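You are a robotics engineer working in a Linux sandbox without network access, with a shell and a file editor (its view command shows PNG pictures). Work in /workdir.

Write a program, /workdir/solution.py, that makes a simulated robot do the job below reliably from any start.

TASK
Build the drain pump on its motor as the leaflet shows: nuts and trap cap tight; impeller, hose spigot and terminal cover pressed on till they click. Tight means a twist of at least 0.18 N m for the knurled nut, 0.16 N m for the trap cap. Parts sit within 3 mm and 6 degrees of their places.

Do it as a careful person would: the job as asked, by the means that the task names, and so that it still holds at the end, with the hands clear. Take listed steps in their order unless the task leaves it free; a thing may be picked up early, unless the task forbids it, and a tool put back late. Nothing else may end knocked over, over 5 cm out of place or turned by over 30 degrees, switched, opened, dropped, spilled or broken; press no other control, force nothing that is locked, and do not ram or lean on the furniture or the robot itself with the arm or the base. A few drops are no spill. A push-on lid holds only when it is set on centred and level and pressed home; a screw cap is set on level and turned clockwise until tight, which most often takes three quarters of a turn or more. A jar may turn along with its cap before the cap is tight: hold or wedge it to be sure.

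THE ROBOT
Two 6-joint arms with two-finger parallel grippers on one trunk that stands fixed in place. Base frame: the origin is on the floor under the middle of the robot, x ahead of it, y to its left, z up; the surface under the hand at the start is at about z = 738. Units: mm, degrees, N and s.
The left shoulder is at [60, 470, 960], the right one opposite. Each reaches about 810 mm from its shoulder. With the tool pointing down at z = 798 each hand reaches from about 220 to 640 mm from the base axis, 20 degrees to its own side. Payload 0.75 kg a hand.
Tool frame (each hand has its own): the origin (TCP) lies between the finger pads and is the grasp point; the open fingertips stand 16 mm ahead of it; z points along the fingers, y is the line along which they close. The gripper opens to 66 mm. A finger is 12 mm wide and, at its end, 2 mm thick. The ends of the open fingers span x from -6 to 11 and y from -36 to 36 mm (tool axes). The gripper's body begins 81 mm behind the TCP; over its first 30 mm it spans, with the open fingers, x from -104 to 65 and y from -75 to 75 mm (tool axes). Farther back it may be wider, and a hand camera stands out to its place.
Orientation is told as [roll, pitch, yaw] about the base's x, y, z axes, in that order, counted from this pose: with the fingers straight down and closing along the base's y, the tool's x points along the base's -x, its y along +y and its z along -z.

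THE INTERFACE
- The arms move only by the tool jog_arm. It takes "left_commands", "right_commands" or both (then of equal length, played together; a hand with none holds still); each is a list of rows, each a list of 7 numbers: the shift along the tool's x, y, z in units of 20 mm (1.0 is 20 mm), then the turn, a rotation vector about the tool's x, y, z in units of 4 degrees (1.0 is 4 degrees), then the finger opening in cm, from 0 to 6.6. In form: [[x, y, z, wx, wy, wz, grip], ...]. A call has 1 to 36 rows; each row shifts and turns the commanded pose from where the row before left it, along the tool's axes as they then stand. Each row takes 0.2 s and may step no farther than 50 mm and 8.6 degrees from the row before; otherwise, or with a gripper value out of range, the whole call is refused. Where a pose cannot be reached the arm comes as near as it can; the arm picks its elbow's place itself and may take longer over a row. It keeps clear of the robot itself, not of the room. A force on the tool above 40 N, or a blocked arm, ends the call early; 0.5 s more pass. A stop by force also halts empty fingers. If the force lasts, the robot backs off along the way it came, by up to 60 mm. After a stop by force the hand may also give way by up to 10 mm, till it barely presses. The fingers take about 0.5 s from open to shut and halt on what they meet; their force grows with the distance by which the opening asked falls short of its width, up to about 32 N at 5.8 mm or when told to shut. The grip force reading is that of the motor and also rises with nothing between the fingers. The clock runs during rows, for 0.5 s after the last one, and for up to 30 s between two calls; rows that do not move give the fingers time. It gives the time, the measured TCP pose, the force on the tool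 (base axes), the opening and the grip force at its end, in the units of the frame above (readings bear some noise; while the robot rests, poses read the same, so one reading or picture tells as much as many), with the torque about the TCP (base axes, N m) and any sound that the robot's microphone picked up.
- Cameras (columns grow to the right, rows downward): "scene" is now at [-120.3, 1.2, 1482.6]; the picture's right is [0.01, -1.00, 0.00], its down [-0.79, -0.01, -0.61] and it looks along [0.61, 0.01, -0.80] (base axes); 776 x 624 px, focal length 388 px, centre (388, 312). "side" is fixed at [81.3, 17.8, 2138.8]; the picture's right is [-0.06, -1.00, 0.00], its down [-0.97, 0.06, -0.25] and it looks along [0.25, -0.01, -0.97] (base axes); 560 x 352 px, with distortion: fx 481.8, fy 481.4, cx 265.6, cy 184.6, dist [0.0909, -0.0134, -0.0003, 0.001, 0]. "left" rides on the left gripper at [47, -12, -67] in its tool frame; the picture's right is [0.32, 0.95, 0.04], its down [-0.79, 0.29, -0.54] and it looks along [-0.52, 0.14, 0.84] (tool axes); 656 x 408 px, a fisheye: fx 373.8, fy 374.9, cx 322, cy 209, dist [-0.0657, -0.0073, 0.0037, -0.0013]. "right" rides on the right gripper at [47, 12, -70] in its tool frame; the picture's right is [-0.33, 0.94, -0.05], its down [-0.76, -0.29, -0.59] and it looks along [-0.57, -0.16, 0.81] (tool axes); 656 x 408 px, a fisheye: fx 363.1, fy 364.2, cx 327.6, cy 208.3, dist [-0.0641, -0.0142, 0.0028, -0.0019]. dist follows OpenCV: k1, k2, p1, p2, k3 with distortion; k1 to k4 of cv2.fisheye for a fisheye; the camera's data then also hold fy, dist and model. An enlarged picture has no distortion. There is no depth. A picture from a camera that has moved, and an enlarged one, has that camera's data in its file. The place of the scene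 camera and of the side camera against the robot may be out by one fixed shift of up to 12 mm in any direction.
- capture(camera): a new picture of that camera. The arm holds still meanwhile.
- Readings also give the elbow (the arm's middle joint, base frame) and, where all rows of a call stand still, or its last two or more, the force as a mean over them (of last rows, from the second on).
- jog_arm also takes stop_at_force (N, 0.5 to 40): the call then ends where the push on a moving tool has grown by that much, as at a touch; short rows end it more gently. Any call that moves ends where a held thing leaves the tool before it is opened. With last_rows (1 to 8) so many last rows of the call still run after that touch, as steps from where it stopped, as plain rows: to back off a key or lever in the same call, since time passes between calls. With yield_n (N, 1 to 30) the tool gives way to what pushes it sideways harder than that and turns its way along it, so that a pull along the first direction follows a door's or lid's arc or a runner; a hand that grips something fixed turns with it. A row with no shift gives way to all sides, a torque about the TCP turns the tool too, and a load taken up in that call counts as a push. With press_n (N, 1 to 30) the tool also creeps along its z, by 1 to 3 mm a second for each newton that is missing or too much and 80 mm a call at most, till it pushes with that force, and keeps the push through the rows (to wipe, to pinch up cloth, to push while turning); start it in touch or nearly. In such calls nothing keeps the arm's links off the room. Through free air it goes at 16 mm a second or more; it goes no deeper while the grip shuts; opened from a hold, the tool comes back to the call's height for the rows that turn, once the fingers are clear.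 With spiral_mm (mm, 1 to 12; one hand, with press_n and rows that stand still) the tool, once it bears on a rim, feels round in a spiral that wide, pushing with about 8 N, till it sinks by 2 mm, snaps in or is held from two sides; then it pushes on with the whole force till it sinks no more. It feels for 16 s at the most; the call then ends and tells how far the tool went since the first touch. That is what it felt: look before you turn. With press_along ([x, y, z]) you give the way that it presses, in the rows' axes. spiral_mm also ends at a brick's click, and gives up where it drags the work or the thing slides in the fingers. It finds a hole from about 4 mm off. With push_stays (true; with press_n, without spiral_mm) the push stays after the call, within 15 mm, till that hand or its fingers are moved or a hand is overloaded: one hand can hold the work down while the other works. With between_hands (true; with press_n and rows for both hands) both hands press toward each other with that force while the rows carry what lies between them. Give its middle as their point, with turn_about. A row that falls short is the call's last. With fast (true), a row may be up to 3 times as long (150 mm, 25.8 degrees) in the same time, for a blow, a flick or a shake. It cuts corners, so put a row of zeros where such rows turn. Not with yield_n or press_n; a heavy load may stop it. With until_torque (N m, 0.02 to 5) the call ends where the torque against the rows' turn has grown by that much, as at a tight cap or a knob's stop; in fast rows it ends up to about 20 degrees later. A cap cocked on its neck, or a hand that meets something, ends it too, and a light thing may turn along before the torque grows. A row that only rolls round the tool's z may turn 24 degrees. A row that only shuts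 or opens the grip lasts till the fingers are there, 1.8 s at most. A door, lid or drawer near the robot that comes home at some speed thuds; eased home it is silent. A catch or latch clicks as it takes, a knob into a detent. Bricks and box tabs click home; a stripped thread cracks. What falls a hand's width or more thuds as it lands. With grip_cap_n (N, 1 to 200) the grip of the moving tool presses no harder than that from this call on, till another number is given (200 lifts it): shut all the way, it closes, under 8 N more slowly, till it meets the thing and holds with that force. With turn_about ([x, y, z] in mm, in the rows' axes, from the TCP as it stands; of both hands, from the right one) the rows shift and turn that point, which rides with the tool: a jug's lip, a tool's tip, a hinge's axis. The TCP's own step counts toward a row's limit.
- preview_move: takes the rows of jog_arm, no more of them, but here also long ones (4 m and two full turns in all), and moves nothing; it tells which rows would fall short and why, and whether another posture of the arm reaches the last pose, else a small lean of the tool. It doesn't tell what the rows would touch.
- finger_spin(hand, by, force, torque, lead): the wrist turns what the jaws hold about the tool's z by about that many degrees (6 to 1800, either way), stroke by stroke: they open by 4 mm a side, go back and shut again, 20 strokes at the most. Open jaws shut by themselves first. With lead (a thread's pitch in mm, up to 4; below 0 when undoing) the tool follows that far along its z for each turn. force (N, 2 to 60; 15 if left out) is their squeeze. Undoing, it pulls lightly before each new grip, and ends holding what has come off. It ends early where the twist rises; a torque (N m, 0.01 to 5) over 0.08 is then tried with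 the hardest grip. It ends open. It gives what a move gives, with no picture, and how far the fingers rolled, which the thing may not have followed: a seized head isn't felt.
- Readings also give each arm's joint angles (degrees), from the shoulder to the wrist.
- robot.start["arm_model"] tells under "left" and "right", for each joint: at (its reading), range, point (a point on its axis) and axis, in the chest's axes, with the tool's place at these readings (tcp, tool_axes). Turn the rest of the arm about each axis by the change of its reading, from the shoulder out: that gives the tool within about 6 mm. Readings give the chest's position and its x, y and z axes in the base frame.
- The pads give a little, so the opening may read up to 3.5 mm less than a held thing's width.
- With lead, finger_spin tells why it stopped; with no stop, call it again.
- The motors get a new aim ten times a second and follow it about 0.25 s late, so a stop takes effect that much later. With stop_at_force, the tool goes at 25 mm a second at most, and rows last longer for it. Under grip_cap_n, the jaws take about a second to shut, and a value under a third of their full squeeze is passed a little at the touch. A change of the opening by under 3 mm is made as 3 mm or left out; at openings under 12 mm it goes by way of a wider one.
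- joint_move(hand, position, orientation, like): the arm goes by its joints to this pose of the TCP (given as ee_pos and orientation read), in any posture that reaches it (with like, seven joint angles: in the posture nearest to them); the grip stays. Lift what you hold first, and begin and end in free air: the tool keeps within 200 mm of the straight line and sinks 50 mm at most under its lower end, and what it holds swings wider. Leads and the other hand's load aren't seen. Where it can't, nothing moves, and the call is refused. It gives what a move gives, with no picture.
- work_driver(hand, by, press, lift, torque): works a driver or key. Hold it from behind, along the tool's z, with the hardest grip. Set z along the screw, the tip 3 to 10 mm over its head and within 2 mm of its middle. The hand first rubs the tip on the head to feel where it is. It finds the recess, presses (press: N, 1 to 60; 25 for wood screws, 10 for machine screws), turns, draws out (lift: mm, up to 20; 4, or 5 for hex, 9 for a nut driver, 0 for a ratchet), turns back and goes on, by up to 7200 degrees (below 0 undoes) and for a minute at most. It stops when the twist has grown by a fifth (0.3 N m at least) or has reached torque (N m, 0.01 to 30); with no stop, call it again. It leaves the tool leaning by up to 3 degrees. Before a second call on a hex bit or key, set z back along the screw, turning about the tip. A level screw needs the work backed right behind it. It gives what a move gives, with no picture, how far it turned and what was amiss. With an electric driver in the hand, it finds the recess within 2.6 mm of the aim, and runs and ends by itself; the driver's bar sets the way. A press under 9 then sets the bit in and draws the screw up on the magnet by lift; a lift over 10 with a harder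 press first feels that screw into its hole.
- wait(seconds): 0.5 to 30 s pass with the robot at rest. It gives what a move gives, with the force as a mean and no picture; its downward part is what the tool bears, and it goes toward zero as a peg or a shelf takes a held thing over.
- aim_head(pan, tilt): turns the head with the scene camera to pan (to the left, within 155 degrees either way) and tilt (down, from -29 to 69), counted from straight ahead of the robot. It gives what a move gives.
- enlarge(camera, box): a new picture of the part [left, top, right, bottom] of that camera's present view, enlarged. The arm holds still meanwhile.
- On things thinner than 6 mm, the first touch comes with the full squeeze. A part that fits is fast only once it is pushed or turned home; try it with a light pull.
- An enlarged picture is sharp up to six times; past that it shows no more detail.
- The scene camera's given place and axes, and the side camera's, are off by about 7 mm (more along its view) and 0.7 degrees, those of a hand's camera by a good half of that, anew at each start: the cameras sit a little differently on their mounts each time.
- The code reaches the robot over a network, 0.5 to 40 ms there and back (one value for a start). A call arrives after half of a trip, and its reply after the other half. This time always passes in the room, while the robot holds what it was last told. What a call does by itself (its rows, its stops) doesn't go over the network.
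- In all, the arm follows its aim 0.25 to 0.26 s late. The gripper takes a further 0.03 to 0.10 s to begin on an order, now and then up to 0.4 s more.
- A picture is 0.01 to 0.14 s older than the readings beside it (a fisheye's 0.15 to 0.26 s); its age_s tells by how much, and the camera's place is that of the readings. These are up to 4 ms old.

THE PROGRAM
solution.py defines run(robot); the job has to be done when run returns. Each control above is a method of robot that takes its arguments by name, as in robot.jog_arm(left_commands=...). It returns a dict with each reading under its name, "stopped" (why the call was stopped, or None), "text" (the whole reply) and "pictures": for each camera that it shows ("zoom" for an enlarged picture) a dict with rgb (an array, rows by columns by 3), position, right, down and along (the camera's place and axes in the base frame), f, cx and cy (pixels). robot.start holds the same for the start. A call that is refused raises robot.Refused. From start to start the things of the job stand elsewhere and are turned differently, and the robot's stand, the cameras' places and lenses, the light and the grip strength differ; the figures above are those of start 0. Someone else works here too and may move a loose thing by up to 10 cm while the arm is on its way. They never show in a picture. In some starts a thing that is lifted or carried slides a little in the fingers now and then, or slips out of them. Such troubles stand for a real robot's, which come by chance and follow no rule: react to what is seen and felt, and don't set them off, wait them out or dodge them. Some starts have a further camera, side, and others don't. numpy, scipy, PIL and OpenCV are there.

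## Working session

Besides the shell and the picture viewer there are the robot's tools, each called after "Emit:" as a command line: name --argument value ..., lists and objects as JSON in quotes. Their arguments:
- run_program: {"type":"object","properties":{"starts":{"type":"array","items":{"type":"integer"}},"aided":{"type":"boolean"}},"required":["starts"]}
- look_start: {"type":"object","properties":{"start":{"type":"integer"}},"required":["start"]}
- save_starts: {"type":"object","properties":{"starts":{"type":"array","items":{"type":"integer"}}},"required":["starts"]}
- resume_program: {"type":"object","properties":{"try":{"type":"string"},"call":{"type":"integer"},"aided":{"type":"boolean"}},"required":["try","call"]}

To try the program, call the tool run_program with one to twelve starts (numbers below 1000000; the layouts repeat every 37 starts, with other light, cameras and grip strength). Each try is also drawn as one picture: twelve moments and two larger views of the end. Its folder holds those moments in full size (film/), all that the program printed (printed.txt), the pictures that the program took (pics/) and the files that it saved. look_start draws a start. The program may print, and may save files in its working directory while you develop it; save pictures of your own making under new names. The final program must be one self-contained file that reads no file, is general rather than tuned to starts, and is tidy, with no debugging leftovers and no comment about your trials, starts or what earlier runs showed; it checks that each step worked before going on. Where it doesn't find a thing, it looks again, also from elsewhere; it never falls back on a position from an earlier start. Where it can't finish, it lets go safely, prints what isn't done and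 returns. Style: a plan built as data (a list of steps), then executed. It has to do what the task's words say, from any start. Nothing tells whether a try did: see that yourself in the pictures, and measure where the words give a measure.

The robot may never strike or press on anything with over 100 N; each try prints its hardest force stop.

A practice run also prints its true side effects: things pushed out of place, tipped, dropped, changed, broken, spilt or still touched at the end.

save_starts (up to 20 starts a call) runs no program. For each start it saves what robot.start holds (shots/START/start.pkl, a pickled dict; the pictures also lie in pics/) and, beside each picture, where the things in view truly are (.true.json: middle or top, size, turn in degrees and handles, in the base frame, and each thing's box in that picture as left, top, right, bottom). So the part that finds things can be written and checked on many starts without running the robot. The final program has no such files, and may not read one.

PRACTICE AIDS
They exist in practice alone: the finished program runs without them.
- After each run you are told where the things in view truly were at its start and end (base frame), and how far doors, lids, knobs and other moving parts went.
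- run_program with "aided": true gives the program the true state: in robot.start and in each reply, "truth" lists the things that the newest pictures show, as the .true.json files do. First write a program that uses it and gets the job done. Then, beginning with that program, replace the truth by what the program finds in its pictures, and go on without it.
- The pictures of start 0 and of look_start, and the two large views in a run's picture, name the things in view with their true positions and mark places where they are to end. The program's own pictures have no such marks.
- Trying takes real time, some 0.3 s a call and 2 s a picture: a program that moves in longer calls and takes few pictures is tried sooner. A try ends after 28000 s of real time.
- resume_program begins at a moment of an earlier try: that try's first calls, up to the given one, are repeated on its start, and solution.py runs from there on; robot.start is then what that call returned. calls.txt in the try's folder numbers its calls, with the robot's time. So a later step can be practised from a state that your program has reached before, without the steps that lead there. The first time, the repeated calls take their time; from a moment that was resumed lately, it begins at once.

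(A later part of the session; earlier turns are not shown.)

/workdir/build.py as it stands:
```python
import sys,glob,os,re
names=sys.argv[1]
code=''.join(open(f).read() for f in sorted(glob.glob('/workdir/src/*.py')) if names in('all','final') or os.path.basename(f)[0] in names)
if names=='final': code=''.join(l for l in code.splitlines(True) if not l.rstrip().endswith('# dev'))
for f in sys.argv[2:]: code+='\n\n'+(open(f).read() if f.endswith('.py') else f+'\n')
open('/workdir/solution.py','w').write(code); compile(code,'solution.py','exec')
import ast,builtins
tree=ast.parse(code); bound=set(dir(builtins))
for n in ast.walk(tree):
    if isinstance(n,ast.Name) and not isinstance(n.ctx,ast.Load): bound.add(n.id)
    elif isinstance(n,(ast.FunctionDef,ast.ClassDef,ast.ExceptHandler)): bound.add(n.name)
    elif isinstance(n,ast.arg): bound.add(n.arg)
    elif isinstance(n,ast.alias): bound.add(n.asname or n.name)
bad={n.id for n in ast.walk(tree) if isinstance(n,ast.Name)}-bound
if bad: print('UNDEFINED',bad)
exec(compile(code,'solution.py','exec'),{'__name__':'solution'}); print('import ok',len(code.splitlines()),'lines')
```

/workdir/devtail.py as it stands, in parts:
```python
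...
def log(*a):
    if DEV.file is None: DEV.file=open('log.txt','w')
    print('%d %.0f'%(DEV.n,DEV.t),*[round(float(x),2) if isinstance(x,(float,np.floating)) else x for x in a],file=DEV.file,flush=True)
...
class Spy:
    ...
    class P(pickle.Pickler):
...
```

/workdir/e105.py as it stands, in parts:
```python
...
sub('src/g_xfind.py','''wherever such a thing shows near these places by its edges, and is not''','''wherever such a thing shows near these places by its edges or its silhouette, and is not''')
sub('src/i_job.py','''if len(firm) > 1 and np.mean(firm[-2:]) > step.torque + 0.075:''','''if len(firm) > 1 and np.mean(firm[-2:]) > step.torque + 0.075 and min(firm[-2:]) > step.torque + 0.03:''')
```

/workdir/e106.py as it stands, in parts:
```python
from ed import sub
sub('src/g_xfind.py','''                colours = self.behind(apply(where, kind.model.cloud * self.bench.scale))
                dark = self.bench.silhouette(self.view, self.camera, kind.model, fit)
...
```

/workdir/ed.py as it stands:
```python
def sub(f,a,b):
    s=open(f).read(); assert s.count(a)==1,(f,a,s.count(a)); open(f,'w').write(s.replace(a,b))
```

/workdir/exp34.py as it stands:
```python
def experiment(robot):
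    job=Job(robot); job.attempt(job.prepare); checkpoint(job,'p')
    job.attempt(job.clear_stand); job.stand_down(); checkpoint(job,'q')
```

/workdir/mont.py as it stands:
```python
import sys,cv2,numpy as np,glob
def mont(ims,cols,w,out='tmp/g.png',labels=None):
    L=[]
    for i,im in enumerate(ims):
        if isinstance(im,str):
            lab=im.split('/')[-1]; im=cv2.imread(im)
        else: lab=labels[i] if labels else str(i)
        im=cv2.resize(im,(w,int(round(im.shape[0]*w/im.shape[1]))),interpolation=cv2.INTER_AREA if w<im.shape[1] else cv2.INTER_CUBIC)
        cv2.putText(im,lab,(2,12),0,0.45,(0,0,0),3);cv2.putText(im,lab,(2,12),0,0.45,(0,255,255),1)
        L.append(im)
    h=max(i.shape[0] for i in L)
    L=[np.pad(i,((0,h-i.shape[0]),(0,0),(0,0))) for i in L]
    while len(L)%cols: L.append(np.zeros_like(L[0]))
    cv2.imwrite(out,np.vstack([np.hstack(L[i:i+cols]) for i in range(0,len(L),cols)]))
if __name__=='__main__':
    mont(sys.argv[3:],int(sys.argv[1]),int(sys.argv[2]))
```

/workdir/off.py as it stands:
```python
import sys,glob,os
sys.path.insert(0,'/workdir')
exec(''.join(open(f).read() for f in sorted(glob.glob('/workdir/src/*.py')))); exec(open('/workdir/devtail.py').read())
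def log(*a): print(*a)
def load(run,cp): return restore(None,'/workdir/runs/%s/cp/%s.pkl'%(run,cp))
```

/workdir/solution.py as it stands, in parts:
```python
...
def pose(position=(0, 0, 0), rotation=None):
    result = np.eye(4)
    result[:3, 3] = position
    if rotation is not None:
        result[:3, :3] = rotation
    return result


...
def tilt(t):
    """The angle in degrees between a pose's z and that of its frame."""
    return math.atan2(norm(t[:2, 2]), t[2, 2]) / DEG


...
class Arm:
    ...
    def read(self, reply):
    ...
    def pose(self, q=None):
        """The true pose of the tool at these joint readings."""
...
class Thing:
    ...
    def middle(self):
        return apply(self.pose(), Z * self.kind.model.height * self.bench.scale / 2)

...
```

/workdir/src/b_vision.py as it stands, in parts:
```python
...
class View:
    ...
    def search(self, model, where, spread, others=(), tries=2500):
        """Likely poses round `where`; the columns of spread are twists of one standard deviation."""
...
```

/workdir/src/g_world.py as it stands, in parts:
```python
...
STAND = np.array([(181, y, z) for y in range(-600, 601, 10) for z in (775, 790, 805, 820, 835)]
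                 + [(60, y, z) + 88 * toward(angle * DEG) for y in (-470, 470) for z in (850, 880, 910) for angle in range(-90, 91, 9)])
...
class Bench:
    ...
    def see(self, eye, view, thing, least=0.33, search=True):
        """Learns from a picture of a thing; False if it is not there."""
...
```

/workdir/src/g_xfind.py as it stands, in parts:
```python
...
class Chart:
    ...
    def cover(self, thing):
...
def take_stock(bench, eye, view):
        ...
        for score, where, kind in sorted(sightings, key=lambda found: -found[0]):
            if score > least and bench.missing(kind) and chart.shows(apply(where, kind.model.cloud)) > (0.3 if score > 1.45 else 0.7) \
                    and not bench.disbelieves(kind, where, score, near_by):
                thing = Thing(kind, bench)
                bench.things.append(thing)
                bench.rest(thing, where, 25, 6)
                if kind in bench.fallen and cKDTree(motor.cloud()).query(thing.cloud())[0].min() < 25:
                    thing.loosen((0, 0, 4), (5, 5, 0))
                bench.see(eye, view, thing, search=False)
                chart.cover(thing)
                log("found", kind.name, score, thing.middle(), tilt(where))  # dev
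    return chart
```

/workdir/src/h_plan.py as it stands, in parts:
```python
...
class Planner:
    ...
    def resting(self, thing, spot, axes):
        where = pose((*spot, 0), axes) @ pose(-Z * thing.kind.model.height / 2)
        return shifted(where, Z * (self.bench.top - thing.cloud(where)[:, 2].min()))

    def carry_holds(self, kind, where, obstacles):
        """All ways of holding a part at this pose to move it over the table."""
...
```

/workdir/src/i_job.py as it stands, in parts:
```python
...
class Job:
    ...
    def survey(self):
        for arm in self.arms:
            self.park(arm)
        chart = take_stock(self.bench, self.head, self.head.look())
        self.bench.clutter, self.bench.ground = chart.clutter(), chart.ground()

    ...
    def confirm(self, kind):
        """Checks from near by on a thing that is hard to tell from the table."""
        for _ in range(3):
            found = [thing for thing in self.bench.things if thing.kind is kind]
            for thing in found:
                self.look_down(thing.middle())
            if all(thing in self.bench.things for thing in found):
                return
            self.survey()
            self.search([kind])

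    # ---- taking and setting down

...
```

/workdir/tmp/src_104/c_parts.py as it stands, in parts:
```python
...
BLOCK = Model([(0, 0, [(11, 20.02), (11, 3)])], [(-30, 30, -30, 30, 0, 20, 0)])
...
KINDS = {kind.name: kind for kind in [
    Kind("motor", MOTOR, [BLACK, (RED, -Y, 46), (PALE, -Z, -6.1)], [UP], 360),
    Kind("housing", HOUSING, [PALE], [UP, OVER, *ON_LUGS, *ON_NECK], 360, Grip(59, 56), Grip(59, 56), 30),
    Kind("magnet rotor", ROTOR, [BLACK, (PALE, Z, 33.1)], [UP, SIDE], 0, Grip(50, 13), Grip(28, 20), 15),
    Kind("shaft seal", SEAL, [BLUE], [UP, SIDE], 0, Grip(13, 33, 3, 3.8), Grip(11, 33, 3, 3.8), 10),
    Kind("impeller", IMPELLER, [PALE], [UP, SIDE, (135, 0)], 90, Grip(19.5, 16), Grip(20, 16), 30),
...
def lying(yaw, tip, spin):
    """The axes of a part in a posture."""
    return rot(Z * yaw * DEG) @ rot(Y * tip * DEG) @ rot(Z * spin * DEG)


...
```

```bash
cd /workdir; awk '$1>=105' runs/106_start32/log.txt | grep -v " ok " | cut -c1-170 | tail -30; sed -n 108,170p runs/106_start32/calls.txt | tr '\n' ';'; cat > t_c.py <<'EOF'
exec(open('/workdir/off.py').read())
job=load('106_start32','p')
for t in job.bench.things: print(t.kind.name,t.middle(),round(tilt(t.pose())))
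EOF
python t_c.py; grep -n "shadow" solution.py
```

```text
105 164   yellow 1.0
140 231   yellow 1.0
154 252 found rotor block 1.25 [259.01 240.   750.91] 0.0
160 265   yellow 1.0
164 270 CHECKPOINT p call 164
168 278 CHECKPOINT q call 168
108 175.8 s jog_arm;109 176.8 s wait;110 176.8 s enlarge;111 181.6 s jog_arm;112 182.3 s joint_move;113 185.7 s jog_arm;114 186.6 s jog_arm;115 187.6 s wait;116 187.6 s enlarge;117 191.7 s jog_arm;118 192.6 s jog_arm;119 193.6 s wait;120 193.6 s enlarge;121 197.8 s jog_arm;122 198.5 s joint_move;123 203.4 s jog_arm;124 204.3 s jog_arm;125 205.4 s wait;126 205.4 s enlarge;127 210.5 s jog_arm;128 211.4 s jog_arm;129 212.4 s wait;130 212.4 s enlarge;131 219.1 s jog_arm;132 220.1 s jog_arm;133 221.1 s wait;134 221.1 s enlarge;135 226.3 s jog_arm;136 227.1 s joint_move;137 229.1 s jog_arm;138 230.0 s jog_arm;139 231.0 s wait;140 231.1 s enlarge;141 235.8 s jog_arm;142 236.7 s jog_arm;143 237.7 s wait;144 237.7 s enlarge;145 241.8 s jog_arm;146 242.5 s joint_move;147 244.9 s jog_arm;148 245.8 s jog_arm;149 246.8 s wait;150 246.8 s enlarge;151 250.4 s jog_arm;152 251.3 s jog_arm;153 252.4 s wait;154 252.4 s enlarge;155 258.5 s jog_arm;156 259.3 s joint_move;157 262.9 s jog_arm;158 263.8 s jog_arm;159 264.8 s wait;160 264.8 s enlarge;161 268.2 s jog_arm;162 269.1 s jog_arm;163 270.1 s wait;164 270.1 s enlarge;165 272.2 s jog_arm;166 273.1 s jog_arm;167 275.4 s jog_arm;168 277.6 s jog_arm;motor [296.37  60.21 795.36] 0
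gasket ring [274.86 349.01 745.72] 0
knurled nut [ 273.48 -213.    749.45] 0
shaft seal [ 327.79 -129.3   748.97] 0
knurled nut [ 524.69 -202.49  749.45] 0
coin strainer [283.74 510.35 760.6 ] 0
terminal cover [ 248.54 -297.24  750.85] 0
check valve [493.98  50.28 753.67] 0
hose spigot [ 384.55 -348.4   757.11] 90
housing [349.71 208.31 777.32] 0
impeller [410.62 -31.87 751.95] 0
magnet rotor [ 236.37 -117.97  771.69] 0
trap cap [412.6   61.54 755.35] 0
rotor block [258.91 239.87 751.25] 0
953:        """Further support for a fit in the shadow of the robot's stand, where a dark thing shows hardly any edges."""
1575:            self.search_shadow(kinds)
1577:    def search_shadow(self, kinds):
1590:            log("shadow", kind.name, [(round(s, 2), w[:2, 3].round(), round(tilt(w))) for s, w in sorted(sightings, key=lambda f: -f[0])[:5]])  # dev
```

```bash
cd /workdir && python - <<'EOF'
import glob,re
for f in sorted(glob.glob('runs/10[0-9]_start*/log.txt')+glob.glob('runs/08[0-9]_start*/log.txt')+glob.glob('runs/07[0-9]_start*/log.txt')):
    L=open(f).read().split('\n')
    for i,l in enumerate(L):
        if ' found ' in l and 'block' not in l:
            p=[x for x in L[max(i-2,0):i] if ' see ' in x]
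            if p and ' NO ' in p[-1]:
                m=re.search(r'NO (\S+) (\d+).* (\d+)$',p[-1])
                print(f[5:-8],l[:80],'|',m.groups())
EOF
```

```text
073_start75 313 481 found terminal cover 1.73 [ 466.14 -345.56  752.3 ] 0.0 | ('0.83', '113', '261')
106_start32 11 6 found knurled nut 1.16 [563.13 733.36 748.78] 90.0 | ('0.17', '54', '1324')
```

```bash
cd /workdir && cat > e107.py <<'EOF'
from ed import sub
sub('src/g_xfind.py','''                bench.see(eye, view, thing, search=False)
                chart.cover(thing)
                log("found", kind.name, score, thing.middle(), tilt(where))  # dev
''','''                if bench.see(eye, view, thing, search=False) or score > 1.25 or kind.model is BLOCK or kind in bench.fallen:
                    chart.cover(thing)
                    log("found", kind.name, score, thing.middle(), tilt(where))  # dev
                else:
                    bench.things.remove(thing)
''')
sub('src/i_job.py','''            self.survey()
            self.search([kind])

    # ---- taking''','''            self.survey()
            self.search(KINDS.values())

    # ---- taking''')
EOF
grep -q "score > 1.25 or kind.model is BLOCK" src/g_xfind.py || python e107.py; python build.py all devtail.py exp34.py "run=guarded(spied(experiment))"
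```

```text
import ok 2380 lines
```

Emit:
run_program --starts '[32]'

```text
start 32: the program ran to its end; ended at 268 s after 144 calls; force stops 0; side effects: none; picture: runs/107_start32/film.png
truly, at the start (base frame, mm): 
truly, at the end (base frame, mm):
```

```bash
cd /workdir && cat runs/107_start32/printed.txt; grep -A40 "shadow" runs/107_start32/log.txt | cut -c1-190 | tail -40; sed -i 's/106_start32/107_start32/' t_c.py; python t_c.py
```

```text
115 201 shadow knurled nut [(np.float64(0.52), array([193., 193.]), 0), (np.float64(0.49), array([192., 186.]), 0), (np.float64(0.49), array([191., 188.]), 0), (np.float64(0.47), array([191.
121 229   see 23 housing ok 0.61 658 [-0.4  0.   0.7  0.2  0.2  0.1] range -0.24 Bench 347
121 229   see 23 rotor block ok 0.64 123 [ 0.5 -0.7 -2.1  0.1 -0.2 -0. ] range 0.75 Bench 310
121 229   see 23 gasket ring ok 0.77 250 [ 0.2  0.5 -0.4  1.2 -0.4 -0. ] range 0.16 Bench 323
121 229   see 23 knurled nut ok 0.24 73 [-6.3 -5.9  2.3  1.3  0.2  0. ] range -0.05 Bench 315
121 229 CHECKPOINT p call 121
121 229 hop knurled nut [188.75 188.6  749.32] [390.   360.   741.89] [0. 0. 1.] (28, 270, Grip(height=12.5, width=25, ahead=3.0, dent=0, cant=0, aside=0, out=0))
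121 229 take knurled nut left 28 180 (12.5, 25, 3.0, 0, 0, 0, 0)
125 238   see 24 knurled nut ok 0.41 292 [ 1.   0.6  1.7 -0.1  0.6  0.1] range -1.23 Bench 163
126 239   settle 1 [ 0.6   0.34 -1.15] [ 0.07 -0.   -0.03 -0.2   0.13  0.05]
127 241   at [ 0.63 -0.18  0.65]
127 241   settle 0 [ 0.21  0.14 -0.85] [ 0.07 -0.   -0.03 -0.2   0.13  0.05]
128 242   width 21.8 23.22 30.7
132 250   taken 0 1.0
135 253   see 25 knurled nut ok 0.68 294 [ 1.3  0.1  0.9  0.  -0.2  0. ] range -1.39 Arm 114
135 253   held [ 9.13  0.   18.85] [-27.24   0.19 -50.41]
136 254   settle 1 [-0.76 -0.13 -1.41] [ 0.06 -0.06 -0.03 -0.08  0.11  0.  ]
144 268 CHECKPOINT q call 144
motor [298.55  61.94 795.29] 0
gasket ring [277.17 350.99 745.62] 0
knurled nut [ 275.23 -211.14  749.35] 0
shaft seal [ 329.68 -127.31  748.87] 0
knurled nut [ 526.47 -200.98  749.37] 0
coin strainer [286.32 512.47 760.53] 0
terminal cover [ 250.14 -295.27  750.76] 0
check valve [496.12  51.97 753.6 ] 0
hose spigot [ 386.09 -346.6   757.04] 90
housing [352.03 210.2  777.18] 0
impeller [412.71 -30.02 751.8 ] 0
magnet rotor [ 238.34 -116.07  771.65] 0
trap cap [414.69  63.34 755.28] 0
rotor block [261.1  241.63 751.14] 0
knurled nut [188.75 188.6  749.32] 0
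```

```bash
cd /workdir && python build.py final && cp solution.py tmp/final_108.py && rm -rf tmp/src_108 && cp -r src tmp/src_108 && grep -nE "# dev|log\(\"|truth|checkpoint|open\(|DEV" solution.py; python -m pyflakes solution.py 2>/dev/null; df -h /workdir | tail -1
```

```text
import ok 2255 lines
/dev/vda        252G  9.9G   72G  13% /
```

Emit:
run_program --starts '[34,35,36,69,121,122,123]'

```text
start 34: the program ran to its end; ended at 1583 s after 1198 calls; force stops 0; side effects: none; picture: runs/108_start34/film.png
truly, at the start (base frame, mm): pump motor middle [386.0, 48.0, 803.0], turned -89.0 degrees; magnet rotor middle [463.0, 375.0, 777.0], turned 158.0 degrees; shaft seal middle [323.0, 400.0, 752.0]; gasket ring middle [257.0, 401.0, 748.0]; pump housing middle [499.0, 240.0, 783.0], turned 76.0 degrees; check valve middle [231.0, -38.0, 758.0], turned -163.0 degrees; coin strainer middle [466.0, -390.0, 765.0], turned -80.0 degrees; impeller middle [503.0, -113.0, 756.0], turned -5.0 degrees; knurled nut middle [293.0, -157.0, 753.0], turned 17.0 degrees; knurled nut middle [345.0, -246.0, 753.0], turned 47.0 degrees; knurled nut middle [225.0, -85.0, 753.0], turned -29.0 degrees; hose spigot middle [205.0, -312.0, 761.0], turned 54.0 degrees; trap cap middle [523.0, 482.0, 759.0], turned 92.0 degrees; terminal cover middle [367.0, -74.0, 755.0], turned -48.0 degrees; rotor block middle [343.0, 259.0, 755.0], turned -66.0 degrees; rubber mount middle [671.0, -431.0, 758.0], turned -42.0 degrees
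truly, at the end (base frame, mm): pump motor middle [353.0, 108.0, 803.0], turned -77.0 degrees; magnet rotor middle [365.0, 111.0, 793.0], turned -159.0 degrees; shaft seal middle [365.0, 112.0, 803.0]; gasket ring middle [366.0, 110.0, 803.0]; pump housing middle [381.0, 108.0, 838.0], turned -77.0 degrees; check valve middle [408.0, 63.0, 851.0], turned -31.0 degrees; coin strainer middle [466.0, -390.0, 765.0], turned -80.0 degrees; impeller middle [365.0, 111.0, 827.0], turned 58.0 degrees; knurled nut middle [343.0, 54.0, 856.0], turned -76.0 degrees; knurled nut middle [320.0, 152.0, 856.0], turned 71.0 degrees; knurled nut middle [425.0, 124.0, 856.0], turned 141.0 degrees; hose spigot middle [205.0, -312.0, 761.0], turned 54.0 degrees; trap cap middle [523.0, 482.0, 759.0], turned 92.0 degrees; terminal cover middle [367.0, -74.0, 755.0], turned -48.0 degrees; rotor block middle [343.0, 259.0, 755.0], turned -66.0 degrees
Trouble: the knurled nut is not where it was.
Trouble: no way to move the hose spigot.
Trouble: no way to move the hose spigot.
Trouble: no way to move the hose spigot.
Trouble: no way to move the hose spigot.
Trouble: no way to move the hose spigot.
Trouble: no way to move the hose spigot.
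Trouble: no way to move the hose spigot.
Trouble: no way to move the hose spigot.
Trouble: no way to move the hose spigot.
Giving up: too many attempts have failed.
Tightened: knurled nut 0.27 N m, knurled nut 0.31 N m, knurled nut 0.32 N m
Not fitted: hose spigot, coin strainer, trap cap, terminal cover

start 35: the program ran to its end; ended at 1557 s after 1141 calls; force stops 0; side effects: none; picture: runs/108_start35/film.png
truly, at the start (base frame, mm): 
truly, at the end (base frame, mm): 
Trouble: the gasket ring has slipped in the fingers.
Trouble: the motor is not where it was.
Tightened: knurled nut 0.26 N m, knurled nut 0.32 N m, knurled nut 0.27 N m, trap cap 0.28 N m
The pump is built.

start 36: the program ran to its end; ended at 1353 s after 996 calls; force stops 0; side effects: none; picture: runs/108_start36/film.png
truly, at the start (base frame, mm): pump motor middle [484.0, -73.0, 806.0], turned -82.0 degrees; magnet rotor middle [622.0, -110.0, 779.0], turned -113.0 degrees; shaft seal middle [611.0, -368.0, 754.0]; gasket ring middle [293.0, 387.0, 750.0]; pump housing middle [549.0, 159.0, 785.0], turned -123.0 degrees; check valve middle [643.0, -142.0, 759.0], turned -146.0 degrees; coin strainer middle [441.0, -258.0, 767.0], turned 103.0 degrees; impeller middle [475.0, -196.0, 757.0], turned 81.0 degrees; knurled nut middle [358.0, 244.0, 754.0], turned 82.0 degrees; knurled nut middle [396.0, 356.0, 754.0], turned 146.0 degrees; knurled nut middle [328.0, -278.0, 754.0], turned 16.0 degrees; hose spigot middle [400.0, -419.0, 763.0], turned -71.0 degrees; trap cap middle [720.0, -390.0, 761.0], turned -127.0 degrees; terminal cover middle [438.0, -479.0, 756.0], turned 172.0 degrees; rotor block middle [389.0, 147.0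, 756.0], turned -52.0 degrees
truly, at the end (base frame, mm): pump motor middle [418.0, -161.0, 806.0], turned -106.0 degrees; magnet rotor middle [430.0, -164.0, 796.0], turned -39.0 degrees; shaft seal middle [432.0, -163.0, 806.0]; gasket ring middle [430.0, -164.0, 806.0]; pump housing middle [441.0, -173.0, 841.0], turned -106.0 degrees; check valve middle [444.0, -226.0, 855.0], turned -103.0 degrees; coin strainer middle [430.0, -163.0, 872.0], turned 105.0 degrees; impeller middle [430.0, -164.0, 830.0], turned 119.0 degrees; knurled nut middle [382.0, -204.0, 860.0], turned 41.0 degrees; knurled nut middle [410.0, -106.0, 860.0], turned 110.0 degrees; knurled nut middle [490.0, -181.0, 860.0], turned 147.0 degrees; hose spigot middle [444.0, -226.0, 868.0], turned 0.0 degrees; trap cap middle [430.0, -163.0, 883.0], turned -120.0 degrees; terminal cover middle [358.0, -144.0, 804.0], turned 75.0 degrees
Tightened: knurled nut 0.27 N m, knurled nut 0.42 N m, knurled nut 0.28 N m, trap cap 0.41 N m
The pump is built.

start 69: the program ran to its end; ended at 1417 s after 1024 calls; force stops 0; side effects: none; picture: runs/108_start69/film.png
truly, at the start (base frame, mm): 
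truly, at the end (base frame, mm): 
Trouble: the left arm was stopped in row 5 (left hand): the held thing left the tool; the commanded pose is now the measured one.
Tightened: knurled nut 0.30 N m, knurled nut 0.26 N m, knurled nut 0.28 N m, trap cap 0.25 N m
The pump is built.

start 121: the program ran to its end; ended at 820 s after 547 calls; force stops 0; side effects: none; picture: runs/108_start121/film.png
truly, at the start (base frame, mm): pump motor middle [493.0, 59.0, 800.0], turned 85.0 degrees; magnet rotor middle [389.0, 615.0, 774.0], turned -77.0 degrees; shaft seal middle [286.0, 569.0, 749.0]; gasket ring middle [567.0, 473.0, 744.0]; pump housing middle [537.0, 327.0, 780.0], turned 94.0 degrees; check valve middle [339.0, 462.0, 754.0], turned -115.0 degrees; coin strainer middle [348.0, -236.0, 761.0], turned -136.0 degrees; impeller middle [584.0, 200.0, 752.0], turned 10.0 degrees; knurled nut middle [443.0, 210.0, 749.0], turned -63.0 degrees; knurled nut middle [326.0, 92.0, 749.0], turned -79.0 degrees; knurled nut middle [330.0, 14.0, 749.0], turned 24.0 degrees; hose spigot middle [519.0, -92.0, 758.0], turned 142.0 degrees; trap cap middle [378.0, -114.0, 756.0], turned -101.0 degrees; terminal cover middle [416.0, -188.0, 751.0], turned -10.0 degrees; rotor block middle [370.0, 314.0, 751.0], turned -44.0 degrees; leaflet middle [781.0, 249.0, 884.0], turned -80.0 degrees
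truly, at the end (base frame, mm): pump motor middle [411.0, 130.0, 800.0], turned 100.0 degrees; magnet rotor middle [398.0, 127.0, 790.0], turned -126.0 degrees; shaft seal middle [398.0, 126.0, 800.0]; gasket ring middle [402.0, 128.0, 815.0]; pump housing middle [537.0, 327.0, 780.0], turned 94.0 degrees; check valve middle [339.0, 462.0, 754.0], turned -115.0 degrees; coin strainer middle [348.0, -236.0, 761.0], turned -136.0 degrees; impeller middle [398.0, 127.0, 824.0], turned 55.0 degrees; knurled nut middle [431.0, 431.0, 749.0], turned -47.0 degrees; knurled nut middle [477.0, 492.0, 749.0], turned -3.0 degrees; knurled nut middle [442.0, 359.0, 749.0], turned 115.0 degrees; hose spigot middle [519.0, -92.0, 758.0], turned 142.0 degrees; trap cap middle [378.0, -114.0, 756.0], turned -101.0 degrees; terminal cover middle [416.0, -188.0, 751.0], turned -10.0 degrees; rotor block middle [370.0, 314.0, 751.0], turned -44.0 degrees
Trouble: the gasket ring has slipped in the fingers.
Trouble: the gasket ring has slipped in the fingers.
Trouble: no way to move the gasket ring.
Trouble: no way to move the gasket ring.
Trouble: no way to move the gasket ring.
Trouble: no way to move the gasket ring.
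Trouble: no way to move the gasket ring.
Trouble: no way to move the gasket ring.
Trouble: no way to move the gasket ring.
Giving up: too many attempts have failed.
Tightened: nothing
Not fitted: gasket ring, housing, knurled nut, knurled nut, knurled nut, check valve, hose spigot, coin strainer, trap cap, terminal cover

start 122: the program ran to its end; ended at 1582 s after 1131 calls; force stops 0; side effects: none; picture: runs/108_start122/film.png
truly, at the start (base frame, mm): pump motor middle [497.0, 7.0, 792.0], turned -15.0 degrees; magnet rotor middle [269.0, 163.0, 765.0], turned -166.0 degrees; shaft seal middle [333.0, 71.0, 739.0]; gasket ring middle [510.0, 427.0, 735.0]; pump housing middle [493.0, 241.0, 771.0], turned 178.0 degrees; check valve middle [324.0, -220.0, 745.0], turned -144.0 degrees; coin strainer middle [347.0, -88.0, 752.0], turned 25.0 degrees; impeller middle [571.0, -221.0, 743.0], turned -168.0 degrees; knurled nut middle [306.0, 150.0, 739.0], turned -115.0 degrees; knurled nut middle [319.0, -138.0, 739.0], turned -96.0 degrees; knurled nut middle [418.0, 466.0, 739.0], turned -78.0 degrees; hose spigot middle [457.0, -321.0, 748.0], turned -89.0 degrees; trap cap middle [414.0, -176.0, 746.0], turned 113.0 degrees; terminal cover middle [498.0, -190.0, 741.0], turned 144.0 degrees; rotor block middle [356.0, 269.0, 741.0], turned -114.0 degrees
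truly, at the end (base frame, mm): pump motor middle [383.0, 128.0, 792.0], turned -24.0 degrees; magnet rotor middle [388.0, 141.0, 782.0], turned -164.0 degrees; shaft seal middle [390.0, 142.0, 792.0]; gasket ring middle [388.0, 142.0, 792.0]; pump housing middle [399.0, 151.0, 829.0], turned -24.0 degrees; check valve middle [454.0, 146.0, 843.0], turned -169.0 degrees; coin strainer middle [388.0, 141.0, 861.0], turned 71.0 degrees; impeller middle [388.0, 141.0, 817.0], turned -164.0 degrees; knurled nut middle [421.0, 85.0, 848.0], turned 34.0 degrees; knurled nut middle [326.0, 129.0, 848.0], turned -107.0 degrees; knurled nut middle [415.0, 199.0, 848.0], turned -140.0 degrees; hose spigot middle [454.0, 146.0, 857.0], turned 5.0 degrees; trap cap middle [388.0, 141.0, 872.0], turned -5.0 degrees; terminal cover middle [357.0, 71.0, 791.0], turned 157.0 degrees; rotor block middle [358.0, 283.0, 741.0], turned -110.0 degrees
Trouble: the knurled nut is not where it was.
Tightened: knurled nut 0.28 N m, knurled nut 0.31 N m, knurled nut 0.29 N m, trap cap 0.26 N m
The pump is built.

start 123: the program ran to its end; ended at 1359 s after 990 calls; force stops 0; side effects: none; picture: runs/108_start123/film.png
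truly, at the start (base frame, mm): pump motor middle [407.0, -17.0, 795.0], turned 127.0 degrees; magnet rotor middle [546.0, 68.0, 772.0], turned 76.0 degrees; shaft seal middle [423.0, -200.0, 749.0]; gasket ring middle [296.0, 398.0, 746.0]; pump housing middle [520.0, 243.0, 777.0], turned 50.0 degrees; check valve middle [326.0, 291.0, 754.0], turned -4.0 degrees; coin strainer middle [550.0, 1.0, 761.0], turned -90.0 degrees; impeller middle [653.0, -216.0, 752.0], turned -101.0 degrees; knurled nut middle [542.0, -212.0, 749.0], turned 8.0 degrees; knurled nut middle [595.0, -83.0, 749.0], turned -80.0 degrees; knurled nut middle [485.0, 363.0, 749.0], turned -160.0 degrees; hose spigot middle [453.0, -306.0, 757.0], turned -78.0 degrees; trap cap middle [400.0, -381.0, 755.0], turned 140.0 degrees; terminal cover middle [538.0, -290.0, 751.0], turned 134.0 degrees; rotor block middle [375.0, 181.0, 751.0], turned -29.0 degrees
truly, at the end (base frame, mm): pump motor middle [354.0, -70.0, 795.0], turned 111.0 degrees; magnet rotor middle [343.0, -74.0, 787.0], turned 36.0 degrees; shaft seal middle [345.0, -75.0, 795.0]; gasket ring middle [344.0, -73.0, 796.0]; pump housing middle [330.0, -74.0, 827.0], turned 111.0 degrees; check valve middle [300.0, -37.0, 839.0], turned 1.0 degrees; coin strainer middle [344.0, -75.0, 855.0], turned -85.0 degrees; impeller middle [343.0, -74.0, 817.0], turned 64.0 degrees; knurled nut middle [291.0, -93.0, 844.0], turned -160.0 degrees; knurled nut middle [389.0, -105.0, 844.0], turned 171.0 degrees; knurled nut middle [357.0, -20.0, 844.0], turned 28.0 degrees; hose spigot middle [300.0, -37.0, 851.0], turned 66.0 degrees; trap cap middle [343.0, -75.0, 865.0], turned -51.0 degrees; terminal cover middle [406.0, -50.0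, 794.0], turned -69.0 degrees
Trouble: the impeller is not where it was.
Tightened: knurled nut 0.26 N m, knurled nut 0.27 N m, knurled nut 0.27 N m, trap cap 0.25 N m
The pump is built.
```

```bash
cd /workdir && sed -n 130,212p src/h_plan.py; ls runs/108_start121/pics | grep zoom.png | tail -12 | tr '\n' ' '; python - <<'EOF'
import glob,json
for f in sorted(glob.glob('/workdir/runs/108_start34/pics/*_zoom.json')):
    d=json.load(open(f)); p=d['position']
    if p[2]<1100 and p[1]<-250 and p[0]<350: print(f[-14:],p)
EOF
```

```text
                efforts.append(remaining(where) if tilt(axes) < 20 or keep_out is not None else 30 if kind.model is GASKET else math.inf)
            for _ in range(3):
                onward = {}
                for (where, holds), rest in zip(stops, efforts):
                    for hold, effort in holds.items():
                        if effort + rest < onward.get(hold, (math.inf,))[0]:
                            onward[hold] = effort + rest, where
                totals = {hold: effort for hold, (effort, _) in onward.items()}
                efforts = [min([rest] + [8 + match[0] for match in self.matches(holds, totals, period)]) for (_, holds), rest in zip(stops, efforts)]
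            ways = self.matches(picks, totals, period)
            if ways:
                _, pick, place = min(ways, key=lambda way: way[0])
                return pick, onward[place][1], place
        if thing.loose:
            self.bench.forget(thing)
        raise Trouble(f"no way to move the {kind.name}")

    def overhang(self, where):
        """How far the base plate stands out over the table's edge, with the motor at this pose."""
        return cKDTree(self.bench.ground).query(apply(where, PLATE * self.bench.scale)[:, :2])[0].max() - 42

    def shortfall(self, where, sites):
        """How far the worst of these sites lies beyond an upright hand's reach, with the motor at this pose."""
        def distance(arm, site):
            out = (apply(where, np.array([*site, 0]) * self.bench.scale) - arm.shoulder)[:2]
            # The wrist cannot turn its camera straight outward, so the hand leans out over a cover on the far side.
            return norm(out) + spare * (site == AXIS) + 62 * (site == TERMINALS and unit(out) @ where[:2, 1] < -0.91)

        # As far as the table's edge allows, the axis keeps well inside, which leaves room to pass parts between the hands.
        spare = np.clip(24 - 4 * self.overhang(where), 0, 62)
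        return max(min(distance(arm, site) for arm in self.arms) for site in set(sites)) - UPRIGHT_REACH

    def pull(self, sites):
        """The best way to draw the motor by a post toward a shoulder until these sites are within reach."""
        bench, motor, pulls = self.bench, self.bench.motor, []
        loose = [thing for thing in bench.things if thing.loose]
        fixed = bench.obstacles(*[thing for thing in loose if thing.kind.waist])
        for arm, stud in itertools.product(self.arms, STUDS):
            post, poses = pose(np.array([*stud, 0]) * bench.scale), [motor.pose()]
            foot = (poses[0] @ post)[:3, 3]
            way = unit((arm.shoulder - foot) * (1, 1, 0))
            while len(poses) < 34 and self.shortfall(poses[-1], sites) > -8:
                balance = apply(poses[-1], -20 * Y)
                poses.append(shifted(turned(poses[-1], np.cross((poses[-1] @ post)[:3, 3] - balance, way) * 8e-4, balance), 10 * way))
            holds = self.holds(motor.kind, poses[0] @ post, POST_GRIP, LEANS, fixed[np.hypot(*(fixed - foot)[:, :2].T) > 8.5])
            efforts, stages = {}, {}
            for hold in (hold for hold in holds if hold.arm is arm and (foot - poses[0][:3, 3]) @ way > -47):
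                # The post creeps out of fingers that close across the pull, so these draw it a short way only.
                tool = poses[0] @ post @ self.grasp(hold)
                across = abs(np.cross(way, tool[:3, 1])[2])
                count = sum(norm(rotvec(inv(poses[0]) @ where)) < 28 * DEG for where in poses[:16 if across < 0.55 else 7])
                stages[hold] = [shifted(tool, 10 * i * way) for i in range(count)]
                swung = motor.cloud(poses[count - 1])[np.hypot(*(MOTOR.cloud[:, :2] - stud).T) > 8.5]
                efforts[hold] = holds[hold] + 15 * across ** 2 + self.effort(arm, stages[hold][-1], 22, np.vstack([swung, bench.obstacles(*bench.things)]))
            if min(efforts.values(), default=math.inf) < math.inf:
                hold, swept = min(efforts, key=efforts.get), np.vstack([apply(where, PLATE * bench.scale) for where in poses[::-2]])
                room = {thing: cKDTree(swept[:, :2]).query(thing.cloud()[:, :2])[0] for thing in loose}
                hands = [inv(tool) for tool in stages[hold][::-2]]
                ahead = [thing for thing in loose if (thing.middle() - motor.middle()) @ way > 0]
                in_the_way = [thing for thing in ahead if thing.kind.waist
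                              and min(room[thing].min() - 18, *(hand_room(apply(hand, thing.cloud()), 40) - 10 for hand in hands)) < 0]
                rubbing = sum(np.mean(room[thing] < 12) ** 0.5 for thing in ahead if not thing.kind.waist)
                cost = (10 * len(poses) + 4 * efforts[hold] + 1.5 * norm(rotvec(inv(poses[0]) @ poses[-1])) / DEG + 1500 * rubbing
                        + 0.25 * max(0, self.overhang(poses[-1]) + 8) ** 2 + sum(20 + 1.2 * thing.kind.model.radius for thing in in_the_way))
                pulls.append(Pull(cost, hold, post, poses[len(stages[hold]) - 1], poses[-1], swept, in_the_way))
        if not pulls:
            raise Trouble("the motor is out of reach")
        return min(pulls, key=lambda pull: pull.cost)

    def way(self, arm, target, load=None):
        """Joint readings up, across at a clear height and down to the target."""
        start, obstacles = arm.pose(), self.bench.obstacles(load)
        tree = cKDTree(obstacles)
        carried = apply(inv(start), load.cloud()[::3]) if load else np.array([PINCH])
        for height in self.bench.top + np.arange(70, 400, 30):
            up, over = arm.raised(start, height), arm.raised(target, height)
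            rise, first, fall = arm.line(start, up), arm.line(over, over)[0], arm.line(over, target, 25.0)
            count = int(max(norm((over - up)[:3, 3]) / 36, np.abs(first - rise[-1]).max() / (7 * DEG))) + 1
            across = [rise[-1] + (first - rise[-1]) * i / count for i in range(count + 1)]
            if all(hand_room(apply(inv(tool), obstacles), arm.WIDE) > 24 and tree.query(apply(tool, carried), distance_upper_bound=26)[0].min() > 26
                   and apply(tool, carried)[:, 2].min() > self.bench.top + 35 for tool in map(arm.pose, across)):
                break
        return rise + across + fall
553_zoom.png 557_zoom.png 561_zoom.png 570_zoom.png 571_zoom.png 572_zoom.png 573_zoom.png 574_zoom.png 575_zoom.png 580_zoom.png 584_zoom.png 588_zoom.png 1033_zoom.json [239.9, -412.5, 1024.2]
1052_zoom.json [238.8, -412.1, 984.6]
1088_zoom.json [240.8, -413.4, 1024.2]
/108_zoom.json [238.3, -413.5, 1024.3]
1106_zoom.json [240.6, -413.6, 984.6]
1142_zoom.json [240.8, -412.7, 1024.5]
1160_zoom.json [241.2, -411.9, 984.0]
1196_zoom.json [241.8, -410.7, 1021.2]
1214_zoom.json [241.0, -411.4, 984.3]
1250_zoom.json [238.8, -411.3, 1023.2]
/653_zoom.json [296.8, -251.0, 871.9]
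/869_zoom.json [238.6, -411.7, 1023.1]
/887_zoom.json [236.7, -411.5, 984.5]
/924_zoom.json [239.9, -411.9, 1022.6]
/942_zoom.json [238.4, -410.3, 984.4]
/978_zoom.json [240.2, -413.5, 1023.7]
/997_zoom.json [240.3, -411.9, 983.3]
```

```bash
cd /workdir && python mont.py 4 400 $(ls runs/108_start121/pics/*zoom.png | tail -4)
```

```text
(no output)
```

View /workdir/tmp/g.png

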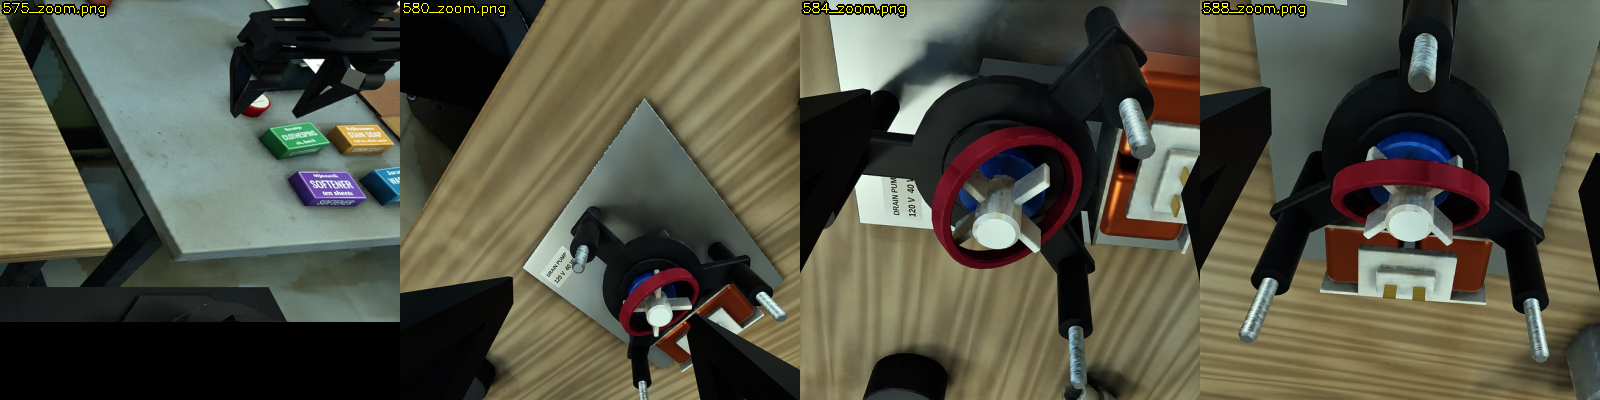

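```bash
cd /workdir && python mont.py 2 450 runs/108_start34/pics/{108,1052}_zoom.png; cat > t_d.py <<'EOF'
exec(open('/workdir/off.py').read())
job=load('101_start114','3'); b=job.bench; P=job.planner
K=KINDS['hose spigot']; th=[t for t in b.things if t.kind is K][0]
print(b.top,b.scale)
for x in (195,200,205,212,220):
    out=[]
    for yaw in range(0,360,15):
        w=P.resting(th,(x,-312),lying(yaw,90,0))
        h=P.carry_holds(K,w,STAND)
        out.append('%d:%d'%(yaw,len(h)))
    print(x,' '.join(out))
EOF
python t_d.py
```

```text
733.5894442181603 1.0611838892604357
195 0:13 15:5 30:0 45:0 60:0 75:0 90:0 105:0 120:0 135:0 150:2 165:13 180:15 195:8 210:3 225:2 240:0 255:0 270:0 285:0 300:0 315:0 330:0 345:10
200 0:19 15:9 30:0 45:0 60:0 75:0 90:0 105:0 120:0 135:0 150:11 165:15 180:17 195:13 210:9 225:1 240:2 255:0 270:0 285:0 300:0 315:0 330:0 345:14
205 0:26 15:18 30:8 45:0 60:0 75:0 90:0 105:0 120:0 135:4 150:13 165:16 180:18 195:15 210:14 225:7 240:3 255:3 270:0 285:0 300:0 315:0 330:6 345:26
212 0:32 15:26 30:20 45:8 60:6 75:5 90:0 105:0 120:5 135:12 150:16 165:17 180:18 195:16 210:16 225:9 240:9 255:4 270:4 285:0 300:1 315:4 330:23 345:29
220 0:34 15:34 30:31 45:20 60:14 75:10 90:5 105:8 120:12 135:13 150:17 165:20 180:19 195:17 210:19 225:14 240:12 255:9 270:5 285:9 300:10 315:21 330:33 345:35
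```

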